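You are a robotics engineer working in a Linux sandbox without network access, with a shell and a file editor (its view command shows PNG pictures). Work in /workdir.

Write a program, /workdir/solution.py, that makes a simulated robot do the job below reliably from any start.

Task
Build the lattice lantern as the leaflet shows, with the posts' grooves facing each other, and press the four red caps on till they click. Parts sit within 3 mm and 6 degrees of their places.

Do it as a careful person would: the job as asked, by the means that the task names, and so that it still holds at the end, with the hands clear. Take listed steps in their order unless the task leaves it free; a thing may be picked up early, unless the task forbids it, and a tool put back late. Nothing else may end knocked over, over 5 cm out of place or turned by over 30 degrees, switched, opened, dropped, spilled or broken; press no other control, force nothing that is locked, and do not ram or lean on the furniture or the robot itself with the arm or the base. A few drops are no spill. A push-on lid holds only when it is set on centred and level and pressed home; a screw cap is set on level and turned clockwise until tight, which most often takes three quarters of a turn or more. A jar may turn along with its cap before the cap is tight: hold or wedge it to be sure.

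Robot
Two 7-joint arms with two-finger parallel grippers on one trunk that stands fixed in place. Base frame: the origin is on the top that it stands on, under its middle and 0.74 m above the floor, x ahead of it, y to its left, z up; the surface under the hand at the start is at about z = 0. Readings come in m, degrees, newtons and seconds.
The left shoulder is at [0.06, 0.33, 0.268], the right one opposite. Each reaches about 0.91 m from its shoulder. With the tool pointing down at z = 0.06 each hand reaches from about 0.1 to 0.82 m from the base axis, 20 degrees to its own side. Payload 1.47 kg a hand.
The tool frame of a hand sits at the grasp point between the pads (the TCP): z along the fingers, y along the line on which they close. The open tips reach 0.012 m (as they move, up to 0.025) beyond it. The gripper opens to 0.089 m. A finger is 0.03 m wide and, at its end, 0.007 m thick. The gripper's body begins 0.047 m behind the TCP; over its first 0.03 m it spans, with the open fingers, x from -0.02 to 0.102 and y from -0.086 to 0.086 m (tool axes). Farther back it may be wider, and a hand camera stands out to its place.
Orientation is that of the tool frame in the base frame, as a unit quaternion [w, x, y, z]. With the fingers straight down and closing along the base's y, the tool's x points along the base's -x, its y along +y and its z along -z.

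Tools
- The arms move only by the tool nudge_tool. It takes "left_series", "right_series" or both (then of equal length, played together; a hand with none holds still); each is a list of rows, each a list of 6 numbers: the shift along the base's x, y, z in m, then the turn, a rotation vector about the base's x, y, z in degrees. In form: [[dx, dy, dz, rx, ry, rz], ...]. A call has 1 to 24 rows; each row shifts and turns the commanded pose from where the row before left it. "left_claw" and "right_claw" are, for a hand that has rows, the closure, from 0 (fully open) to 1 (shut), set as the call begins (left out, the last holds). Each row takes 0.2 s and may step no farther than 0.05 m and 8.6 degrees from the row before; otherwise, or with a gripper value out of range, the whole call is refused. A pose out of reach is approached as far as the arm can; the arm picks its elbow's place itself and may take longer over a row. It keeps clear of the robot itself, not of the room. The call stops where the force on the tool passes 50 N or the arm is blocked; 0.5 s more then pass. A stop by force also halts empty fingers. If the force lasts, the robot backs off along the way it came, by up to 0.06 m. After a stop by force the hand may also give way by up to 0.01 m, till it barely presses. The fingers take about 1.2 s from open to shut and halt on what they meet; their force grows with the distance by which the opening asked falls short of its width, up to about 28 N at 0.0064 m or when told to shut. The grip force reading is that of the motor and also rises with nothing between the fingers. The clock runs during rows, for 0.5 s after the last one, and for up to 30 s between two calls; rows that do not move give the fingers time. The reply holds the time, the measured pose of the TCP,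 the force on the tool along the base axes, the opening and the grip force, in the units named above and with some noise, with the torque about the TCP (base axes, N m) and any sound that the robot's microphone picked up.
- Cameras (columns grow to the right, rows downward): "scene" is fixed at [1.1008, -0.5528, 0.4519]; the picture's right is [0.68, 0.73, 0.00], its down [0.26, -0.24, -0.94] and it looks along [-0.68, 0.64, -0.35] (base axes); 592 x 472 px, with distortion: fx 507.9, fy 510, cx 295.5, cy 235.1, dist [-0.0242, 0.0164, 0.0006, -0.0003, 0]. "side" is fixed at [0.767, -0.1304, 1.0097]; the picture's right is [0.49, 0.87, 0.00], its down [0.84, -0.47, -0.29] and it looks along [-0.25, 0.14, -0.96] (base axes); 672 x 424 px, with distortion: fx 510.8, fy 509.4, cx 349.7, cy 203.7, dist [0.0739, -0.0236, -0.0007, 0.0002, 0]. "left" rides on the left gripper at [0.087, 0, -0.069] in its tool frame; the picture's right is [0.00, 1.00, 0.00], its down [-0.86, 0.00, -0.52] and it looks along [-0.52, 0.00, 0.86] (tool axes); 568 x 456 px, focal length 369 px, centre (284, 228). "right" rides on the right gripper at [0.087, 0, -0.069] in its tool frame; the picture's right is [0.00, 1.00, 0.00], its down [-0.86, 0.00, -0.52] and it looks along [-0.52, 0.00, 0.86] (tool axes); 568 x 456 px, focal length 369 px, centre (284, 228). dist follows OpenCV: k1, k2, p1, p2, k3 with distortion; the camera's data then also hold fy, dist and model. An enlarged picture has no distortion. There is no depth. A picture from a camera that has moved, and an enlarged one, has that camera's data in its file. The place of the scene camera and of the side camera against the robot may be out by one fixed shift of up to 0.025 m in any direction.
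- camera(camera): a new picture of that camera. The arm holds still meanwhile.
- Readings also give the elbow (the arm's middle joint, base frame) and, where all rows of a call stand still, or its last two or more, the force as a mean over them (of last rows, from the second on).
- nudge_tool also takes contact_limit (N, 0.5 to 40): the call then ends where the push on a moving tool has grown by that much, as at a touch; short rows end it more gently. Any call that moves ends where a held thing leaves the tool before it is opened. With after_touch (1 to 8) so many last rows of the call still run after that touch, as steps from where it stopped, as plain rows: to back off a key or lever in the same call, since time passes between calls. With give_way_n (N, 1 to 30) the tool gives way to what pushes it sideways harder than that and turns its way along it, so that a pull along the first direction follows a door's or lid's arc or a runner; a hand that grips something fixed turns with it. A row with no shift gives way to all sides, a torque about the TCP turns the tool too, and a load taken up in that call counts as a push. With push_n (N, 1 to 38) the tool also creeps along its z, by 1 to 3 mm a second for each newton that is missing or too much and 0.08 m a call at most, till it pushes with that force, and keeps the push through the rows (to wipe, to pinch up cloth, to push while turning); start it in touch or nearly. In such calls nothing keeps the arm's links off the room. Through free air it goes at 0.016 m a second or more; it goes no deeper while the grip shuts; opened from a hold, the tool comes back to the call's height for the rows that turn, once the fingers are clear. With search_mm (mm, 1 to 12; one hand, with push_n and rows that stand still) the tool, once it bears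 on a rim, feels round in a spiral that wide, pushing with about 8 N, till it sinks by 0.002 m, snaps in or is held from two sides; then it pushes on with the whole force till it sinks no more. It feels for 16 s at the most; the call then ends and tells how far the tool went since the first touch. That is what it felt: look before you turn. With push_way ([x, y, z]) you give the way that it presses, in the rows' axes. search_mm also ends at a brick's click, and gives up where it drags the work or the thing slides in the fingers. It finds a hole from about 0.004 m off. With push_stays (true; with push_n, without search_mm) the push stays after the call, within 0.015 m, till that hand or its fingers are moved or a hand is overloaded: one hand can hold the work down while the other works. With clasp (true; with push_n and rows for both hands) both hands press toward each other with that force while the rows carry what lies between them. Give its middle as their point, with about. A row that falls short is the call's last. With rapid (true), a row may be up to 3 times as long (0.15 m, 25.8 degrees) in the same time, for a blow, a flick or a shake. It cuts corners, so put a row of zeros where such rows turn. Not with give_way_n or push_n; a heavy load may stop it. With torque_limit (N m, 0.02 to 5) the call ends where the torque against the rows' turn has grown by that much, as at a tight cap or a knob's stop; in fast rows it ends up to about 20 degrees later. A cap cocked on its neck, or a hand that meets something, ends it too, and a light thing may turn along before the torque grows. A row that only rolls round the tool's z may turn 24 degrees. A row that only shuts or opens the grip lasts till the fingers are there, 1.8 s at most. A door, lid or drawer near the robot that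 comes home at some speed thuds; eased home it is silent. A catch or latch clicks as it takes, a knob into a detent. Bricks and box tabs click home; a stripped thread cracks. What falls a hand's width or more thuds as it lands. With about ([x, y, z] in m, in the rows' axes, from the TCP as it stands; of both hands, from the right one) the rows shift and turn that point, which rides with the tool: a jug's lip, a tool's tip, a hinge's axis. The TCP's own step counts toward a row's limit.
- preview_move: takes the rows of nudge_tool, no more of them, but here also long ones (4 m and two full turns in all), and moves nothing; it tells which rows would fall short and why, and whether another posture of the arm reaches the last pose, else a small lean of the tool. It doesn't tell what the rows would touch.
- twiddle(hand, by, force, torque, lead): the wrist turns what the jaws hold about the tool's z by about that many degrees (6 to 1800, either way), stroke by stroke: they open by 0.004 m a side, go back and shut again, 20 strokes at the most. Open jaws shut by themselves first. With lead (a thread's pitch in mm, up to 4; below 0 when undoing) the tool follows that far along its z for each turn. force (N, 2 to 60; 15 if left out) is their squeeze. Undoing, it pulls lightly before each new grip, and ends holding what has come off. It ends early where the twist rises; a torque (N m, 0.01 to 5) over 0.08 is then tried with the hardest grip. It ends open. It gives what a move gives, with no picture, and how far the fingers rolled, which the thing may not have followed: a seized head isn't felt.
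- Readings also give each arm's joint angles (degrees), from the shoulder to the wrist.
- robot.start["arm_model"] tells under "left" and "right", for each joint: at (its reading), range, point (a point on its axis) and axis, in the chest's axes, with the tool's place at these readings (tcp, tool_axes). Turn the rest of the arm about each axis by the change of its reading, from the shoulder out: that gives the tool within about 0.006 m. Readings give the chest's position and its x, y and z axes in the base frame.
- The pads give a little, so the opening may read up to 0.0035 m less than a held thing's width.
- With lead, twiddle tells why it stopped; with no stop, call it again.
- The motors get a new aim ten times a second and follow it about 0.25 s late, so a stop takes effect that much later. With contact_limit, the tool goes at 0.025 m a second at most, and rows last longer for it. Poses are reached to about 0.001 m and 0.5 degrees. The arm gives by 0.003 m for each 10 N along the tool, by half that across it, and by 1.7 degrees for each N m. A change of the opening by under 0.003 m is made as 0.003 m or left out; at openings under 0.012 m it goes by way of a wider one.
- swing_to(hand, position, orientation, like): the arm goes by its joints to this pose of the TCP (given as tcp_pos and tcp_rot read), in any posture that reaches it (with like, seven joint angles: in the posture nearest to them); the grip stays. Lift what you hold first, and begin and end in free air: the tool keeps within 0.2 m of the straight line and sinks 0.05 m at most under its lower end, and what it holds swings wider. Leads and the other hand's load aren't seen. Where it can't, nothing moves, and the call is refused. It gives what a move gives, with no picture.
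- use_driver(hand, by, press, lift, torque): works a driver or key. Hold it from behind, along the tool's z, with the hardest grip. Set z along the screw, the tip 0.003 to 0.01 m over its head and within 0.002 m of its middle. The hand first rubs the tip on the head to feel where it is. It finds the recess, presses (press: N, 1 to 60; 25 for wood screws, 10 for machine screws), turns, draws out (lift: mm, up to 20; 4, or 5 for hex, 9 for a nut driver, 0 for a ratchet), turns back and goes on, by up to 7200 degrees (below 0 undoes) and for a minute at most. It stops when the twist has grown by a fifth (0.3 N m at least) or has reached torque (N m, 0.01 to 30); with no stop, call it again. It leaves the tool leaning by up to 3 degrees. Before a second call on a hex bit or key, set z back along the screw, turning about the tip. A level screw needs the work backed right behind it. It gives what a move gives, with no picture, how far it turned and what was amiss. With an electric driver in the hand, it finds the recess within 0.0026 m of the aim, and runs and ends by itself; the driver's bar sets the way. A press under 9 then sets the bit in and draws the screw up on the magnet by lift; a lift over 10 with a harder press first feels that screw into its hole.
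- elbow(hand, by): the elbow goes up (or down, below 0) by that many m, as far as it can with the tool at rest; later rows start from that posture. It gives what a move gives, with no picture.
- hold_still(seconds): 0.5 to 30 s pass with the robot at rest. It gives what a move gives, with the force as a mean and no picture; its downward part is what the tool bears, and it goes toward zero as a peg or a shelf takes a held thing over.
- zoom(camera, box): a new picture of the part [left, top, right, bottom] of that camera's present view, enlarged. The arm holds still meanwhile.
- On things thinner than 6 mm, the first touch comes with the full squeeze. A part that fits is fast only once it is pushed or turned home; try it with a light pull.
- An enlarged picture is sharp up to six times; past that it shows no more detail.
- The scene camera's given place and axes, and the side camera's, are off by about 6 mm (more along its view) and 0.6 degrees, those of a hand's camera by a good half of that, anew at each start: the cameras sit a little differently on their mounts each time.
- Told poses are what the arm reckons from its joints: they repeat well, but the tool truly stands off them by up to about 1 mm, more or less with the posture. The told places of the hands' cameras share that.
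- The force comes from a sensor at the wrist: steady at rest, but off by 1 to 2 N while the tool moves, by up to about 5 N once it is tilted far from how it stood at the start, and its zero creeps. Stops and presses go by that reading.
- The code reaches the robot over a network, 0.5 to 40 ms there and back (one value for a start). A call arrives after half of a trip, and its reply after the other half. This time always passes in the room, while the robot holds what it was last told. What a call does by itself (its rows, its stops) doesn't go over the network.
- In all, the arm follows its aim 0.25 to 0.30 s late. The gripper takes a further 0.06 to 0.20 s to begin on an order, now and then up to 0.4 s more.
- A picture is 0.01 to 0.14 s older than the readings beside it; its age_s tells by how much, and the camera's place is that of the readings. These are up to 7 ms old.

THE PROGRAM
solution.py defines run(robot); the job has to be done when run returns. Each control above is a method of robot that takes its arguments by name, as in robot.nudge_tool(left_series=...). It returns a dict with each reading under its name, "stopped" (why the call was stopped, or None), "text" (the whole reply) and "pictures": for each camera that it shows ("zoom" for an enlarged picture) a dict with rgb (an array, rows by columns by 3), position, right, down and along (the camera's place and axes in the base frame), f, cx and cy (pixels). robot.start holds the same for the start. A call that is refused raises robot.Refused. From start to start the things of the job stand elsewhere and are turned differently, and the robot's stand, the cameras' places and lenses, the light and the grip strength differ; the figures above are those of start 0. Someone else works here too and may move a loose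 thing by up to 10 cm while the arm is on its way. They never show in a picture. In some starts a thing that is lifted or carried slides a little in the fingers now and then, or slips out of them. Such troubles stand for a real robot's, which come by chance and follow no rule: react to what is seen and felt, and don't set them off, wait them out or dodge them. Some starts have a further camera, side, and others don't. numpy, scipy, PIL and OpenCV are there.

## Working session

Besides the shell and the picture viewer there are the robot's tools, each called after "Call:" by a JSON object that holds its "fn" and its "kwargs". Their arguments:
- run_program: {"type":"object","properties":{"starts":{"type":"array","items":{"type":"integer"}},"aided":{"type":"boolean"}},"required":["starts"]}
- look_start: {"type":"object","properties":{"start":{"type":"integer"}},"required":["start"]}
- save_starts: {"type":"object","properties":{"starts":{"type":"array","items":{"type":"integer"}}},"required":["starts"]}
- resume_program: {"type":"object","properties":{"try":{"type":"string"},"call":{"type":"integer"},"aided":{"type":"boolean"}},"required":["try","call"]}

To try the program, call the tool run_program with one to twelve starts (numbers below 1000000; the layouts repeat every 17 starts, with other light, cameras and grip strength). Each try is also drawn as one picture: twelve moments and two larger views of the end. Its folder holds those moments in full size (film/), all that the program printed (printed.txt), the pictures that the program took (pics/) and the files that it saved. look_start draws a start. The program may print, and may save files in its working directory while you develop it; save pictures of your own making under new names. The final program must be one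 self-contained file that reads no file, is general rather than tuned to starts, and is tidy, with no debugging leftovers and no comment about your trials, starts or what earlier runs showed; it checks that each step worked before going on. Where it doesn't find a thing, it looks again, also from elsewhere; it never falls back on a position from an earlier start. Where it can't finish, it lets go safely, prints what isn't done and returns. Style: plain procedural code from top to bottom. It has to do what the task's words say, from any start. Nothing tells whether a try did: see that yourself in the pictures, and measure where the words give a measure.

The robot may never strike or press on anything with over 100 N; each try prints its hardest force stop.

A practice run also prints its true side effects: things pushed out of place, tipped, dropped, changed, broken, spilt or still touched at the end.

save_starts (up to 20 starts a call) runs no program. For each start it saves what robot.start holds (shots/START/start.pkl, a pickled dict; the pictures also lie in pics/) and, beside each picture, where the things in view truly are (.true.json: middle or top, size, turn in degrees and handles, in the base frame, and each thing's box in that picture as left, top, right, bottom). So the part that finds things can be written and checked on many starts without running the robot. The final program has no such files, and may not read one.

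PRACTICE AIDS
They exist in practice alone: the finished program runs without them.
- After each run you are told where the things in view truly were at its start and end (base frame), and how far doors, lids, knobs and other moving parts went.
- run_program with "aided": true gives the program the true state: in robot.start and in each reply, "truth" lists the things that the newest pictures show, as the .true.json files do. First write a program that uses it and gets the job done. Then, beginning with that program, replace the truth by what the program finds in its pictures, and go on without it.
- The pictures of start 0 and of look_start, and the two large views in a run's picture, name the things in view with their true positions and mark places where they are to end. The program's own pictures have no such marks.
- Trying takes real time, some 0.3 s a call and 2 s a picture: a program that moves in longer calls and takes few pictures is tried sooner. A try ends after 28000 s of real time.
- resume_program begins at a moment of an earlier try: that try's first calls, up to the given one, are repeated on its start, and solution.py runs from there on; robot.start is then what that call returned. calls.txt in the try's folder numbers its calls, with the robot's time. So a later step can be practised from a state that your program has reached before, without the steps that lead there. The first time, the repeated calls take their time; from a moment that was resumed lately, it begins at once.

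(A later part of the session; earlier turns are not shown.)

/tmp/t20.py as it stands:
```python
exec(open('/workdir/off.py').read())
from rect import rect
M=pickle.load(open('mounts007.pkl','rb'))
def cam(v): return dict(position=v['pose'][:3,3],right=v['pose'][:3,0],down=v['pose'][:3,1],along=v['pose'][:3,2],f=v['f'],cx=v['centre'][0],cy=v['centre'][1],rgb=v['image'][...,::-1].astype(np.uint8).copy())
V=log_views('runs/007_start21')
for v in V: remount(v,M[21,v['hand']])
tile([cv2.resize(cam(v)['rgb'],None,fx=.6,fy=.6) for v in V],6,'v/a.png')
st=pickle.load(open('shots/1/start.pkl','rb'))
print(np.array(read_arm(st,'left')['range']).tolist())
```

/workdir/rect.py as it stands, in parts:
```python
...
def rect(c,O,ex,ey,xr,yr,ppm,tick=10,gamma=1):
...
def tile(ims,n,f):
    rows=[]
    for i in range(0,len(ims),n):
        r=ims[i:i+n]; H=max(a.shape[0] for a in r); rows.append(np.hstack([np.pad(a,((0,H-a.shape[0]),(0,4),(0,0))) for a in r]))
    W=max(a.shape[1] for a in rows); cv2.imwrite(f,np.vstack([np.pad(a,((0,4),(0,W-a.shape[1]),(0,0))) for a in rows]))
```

View /workdir/v/a.png

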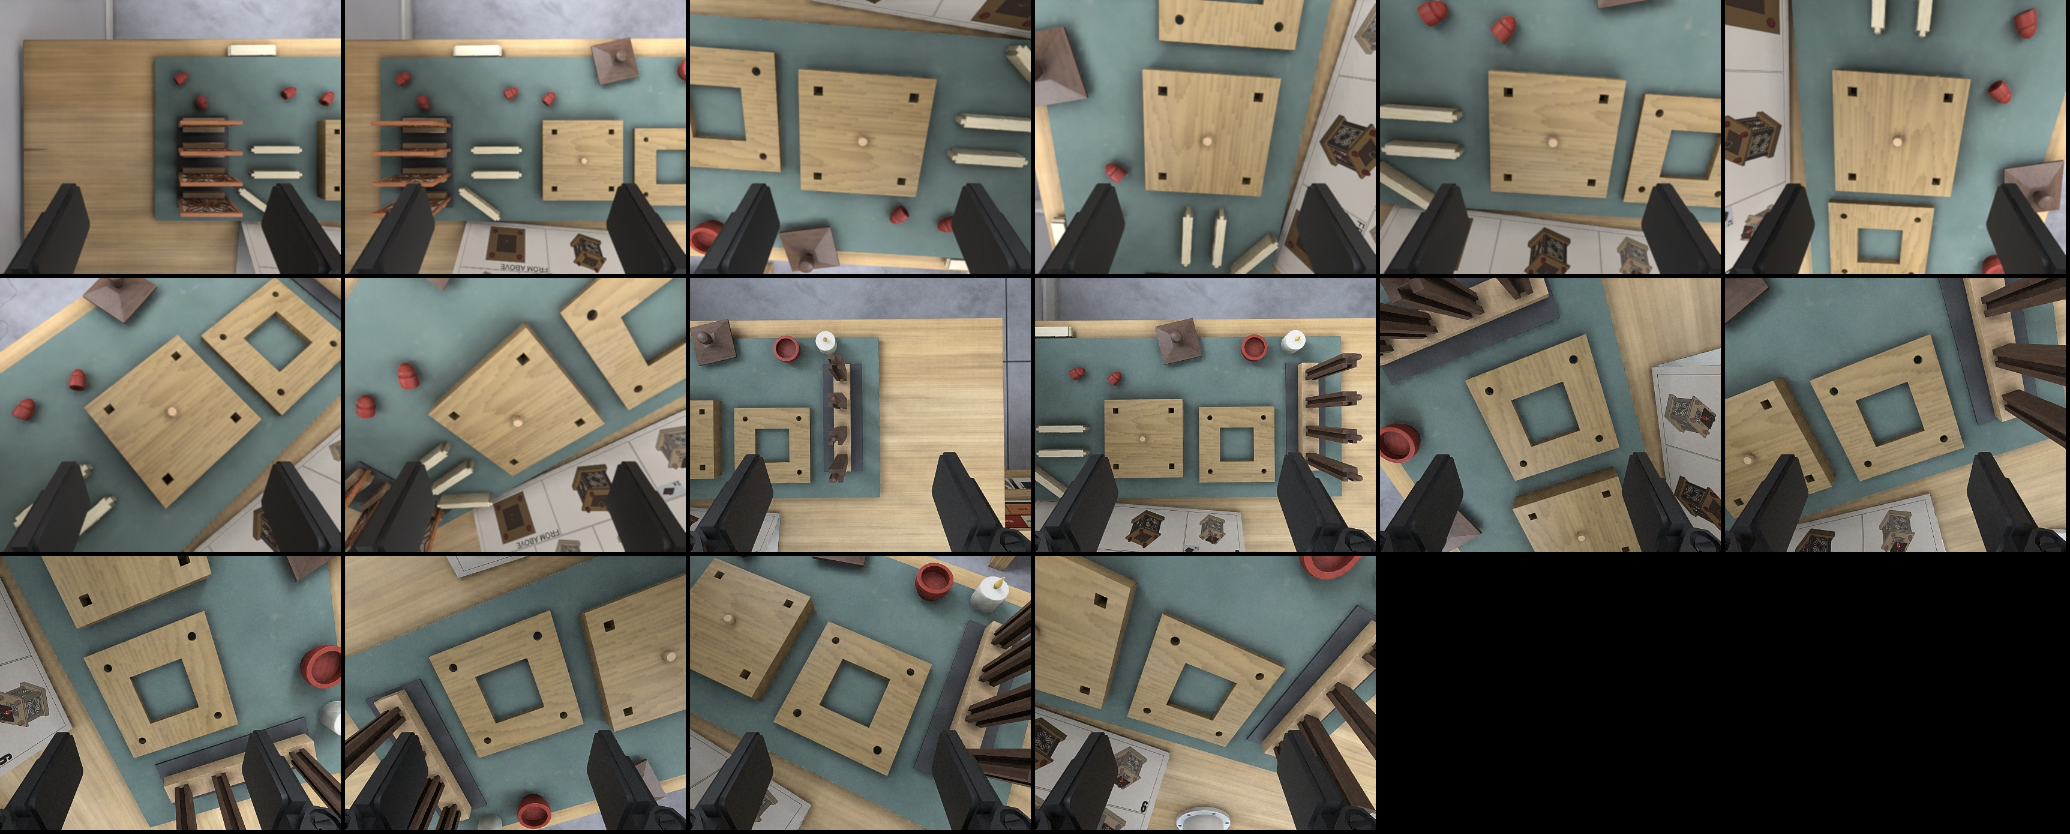

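```bash
cd /workdir && cat >> /tmp/t20.py <<'E'
ex,ey=[1,0,0],[0,1,0]
ims=[rect(cam(V[8]),[0,0,.016],ex,ey,(330,600),(-360,-250),3),rect(cam(V[8]),[0,0,.035],ex,ey,(330,600),(-360,-250),3),
rect(cam(V[1]),[0,0,.016],ex,ey,(290,560),(250,400),3,gamma=.6),rect(cam(V[0]),[0,0,.03],ex,ey,(290,560),(250,400),3,gamma=.6)]
tile(ims,2,'v/a.png')
E
python /tmp/t20.py; python - <<'E'
import cv2
a=cv2.imread('/workdir/shots/1/pics/000_scene.png')[270:400,390:540]; b=cv2.imread('/workdir/shots/12/pics/000_scene.png')[180:470,0:260]
from numpy import hstack
a=cv2.resize(a,None,fx=5,fy=5,interpolation=cv2.INTER_CUBIC); b=cv2.resize(b,(583,650),interpolation=cv2.INTER_CUBIC)
cv2.imwrite('/workdir/v/b.png',hstack([a,b]))
E
```

```text
[[-175.0, 175.0], [-116.0, 118.0], [-175.0, 175.0], [-3.0, 181.0], [-175.0, 175.0], [-95.0, 178.0], [-175.0, 175.0]]
```

View /workdir/v/a.png

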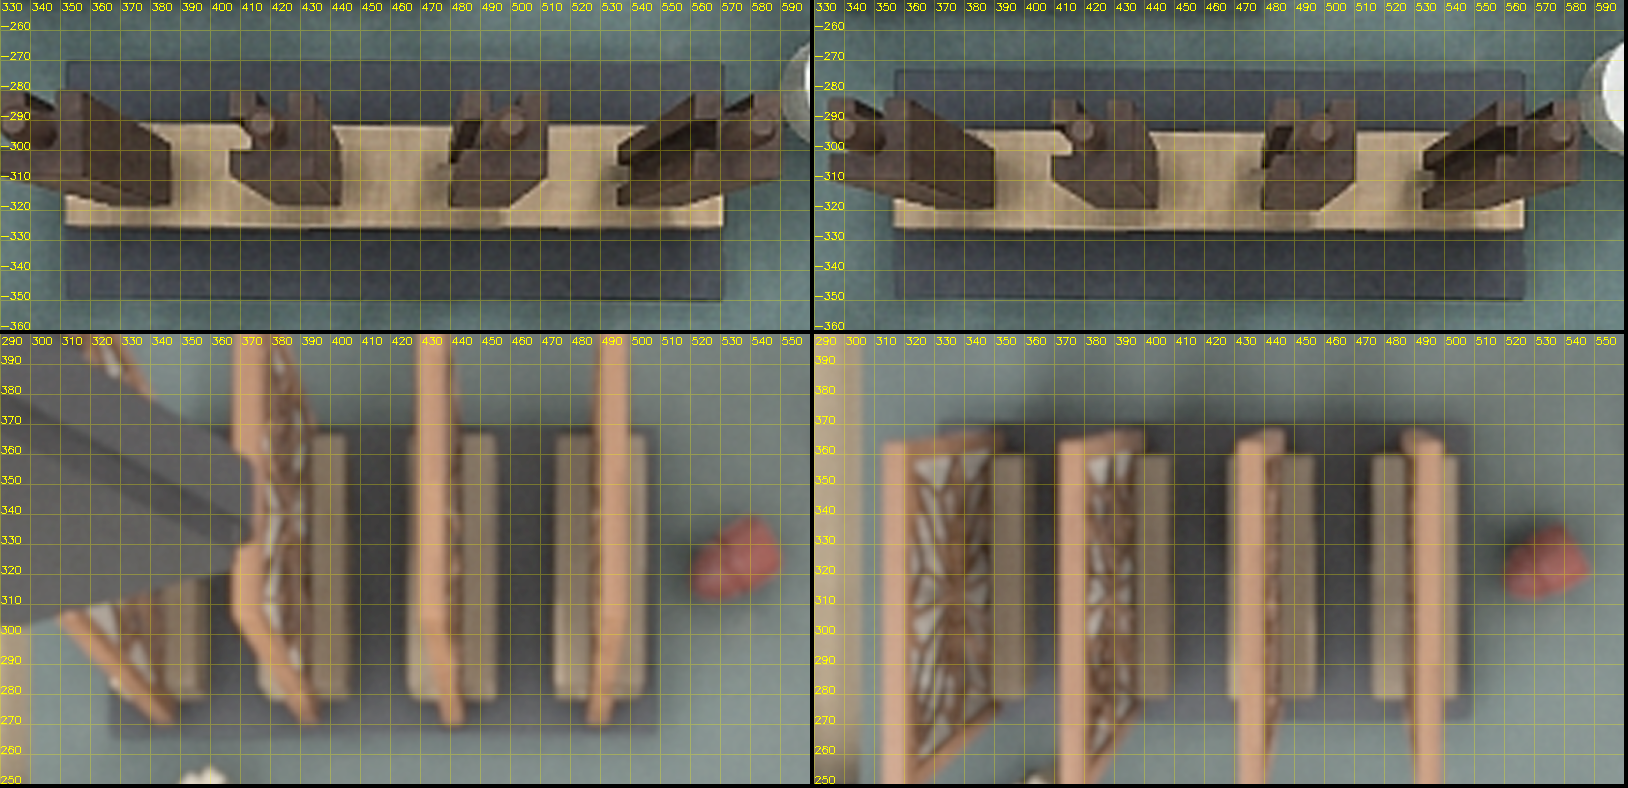

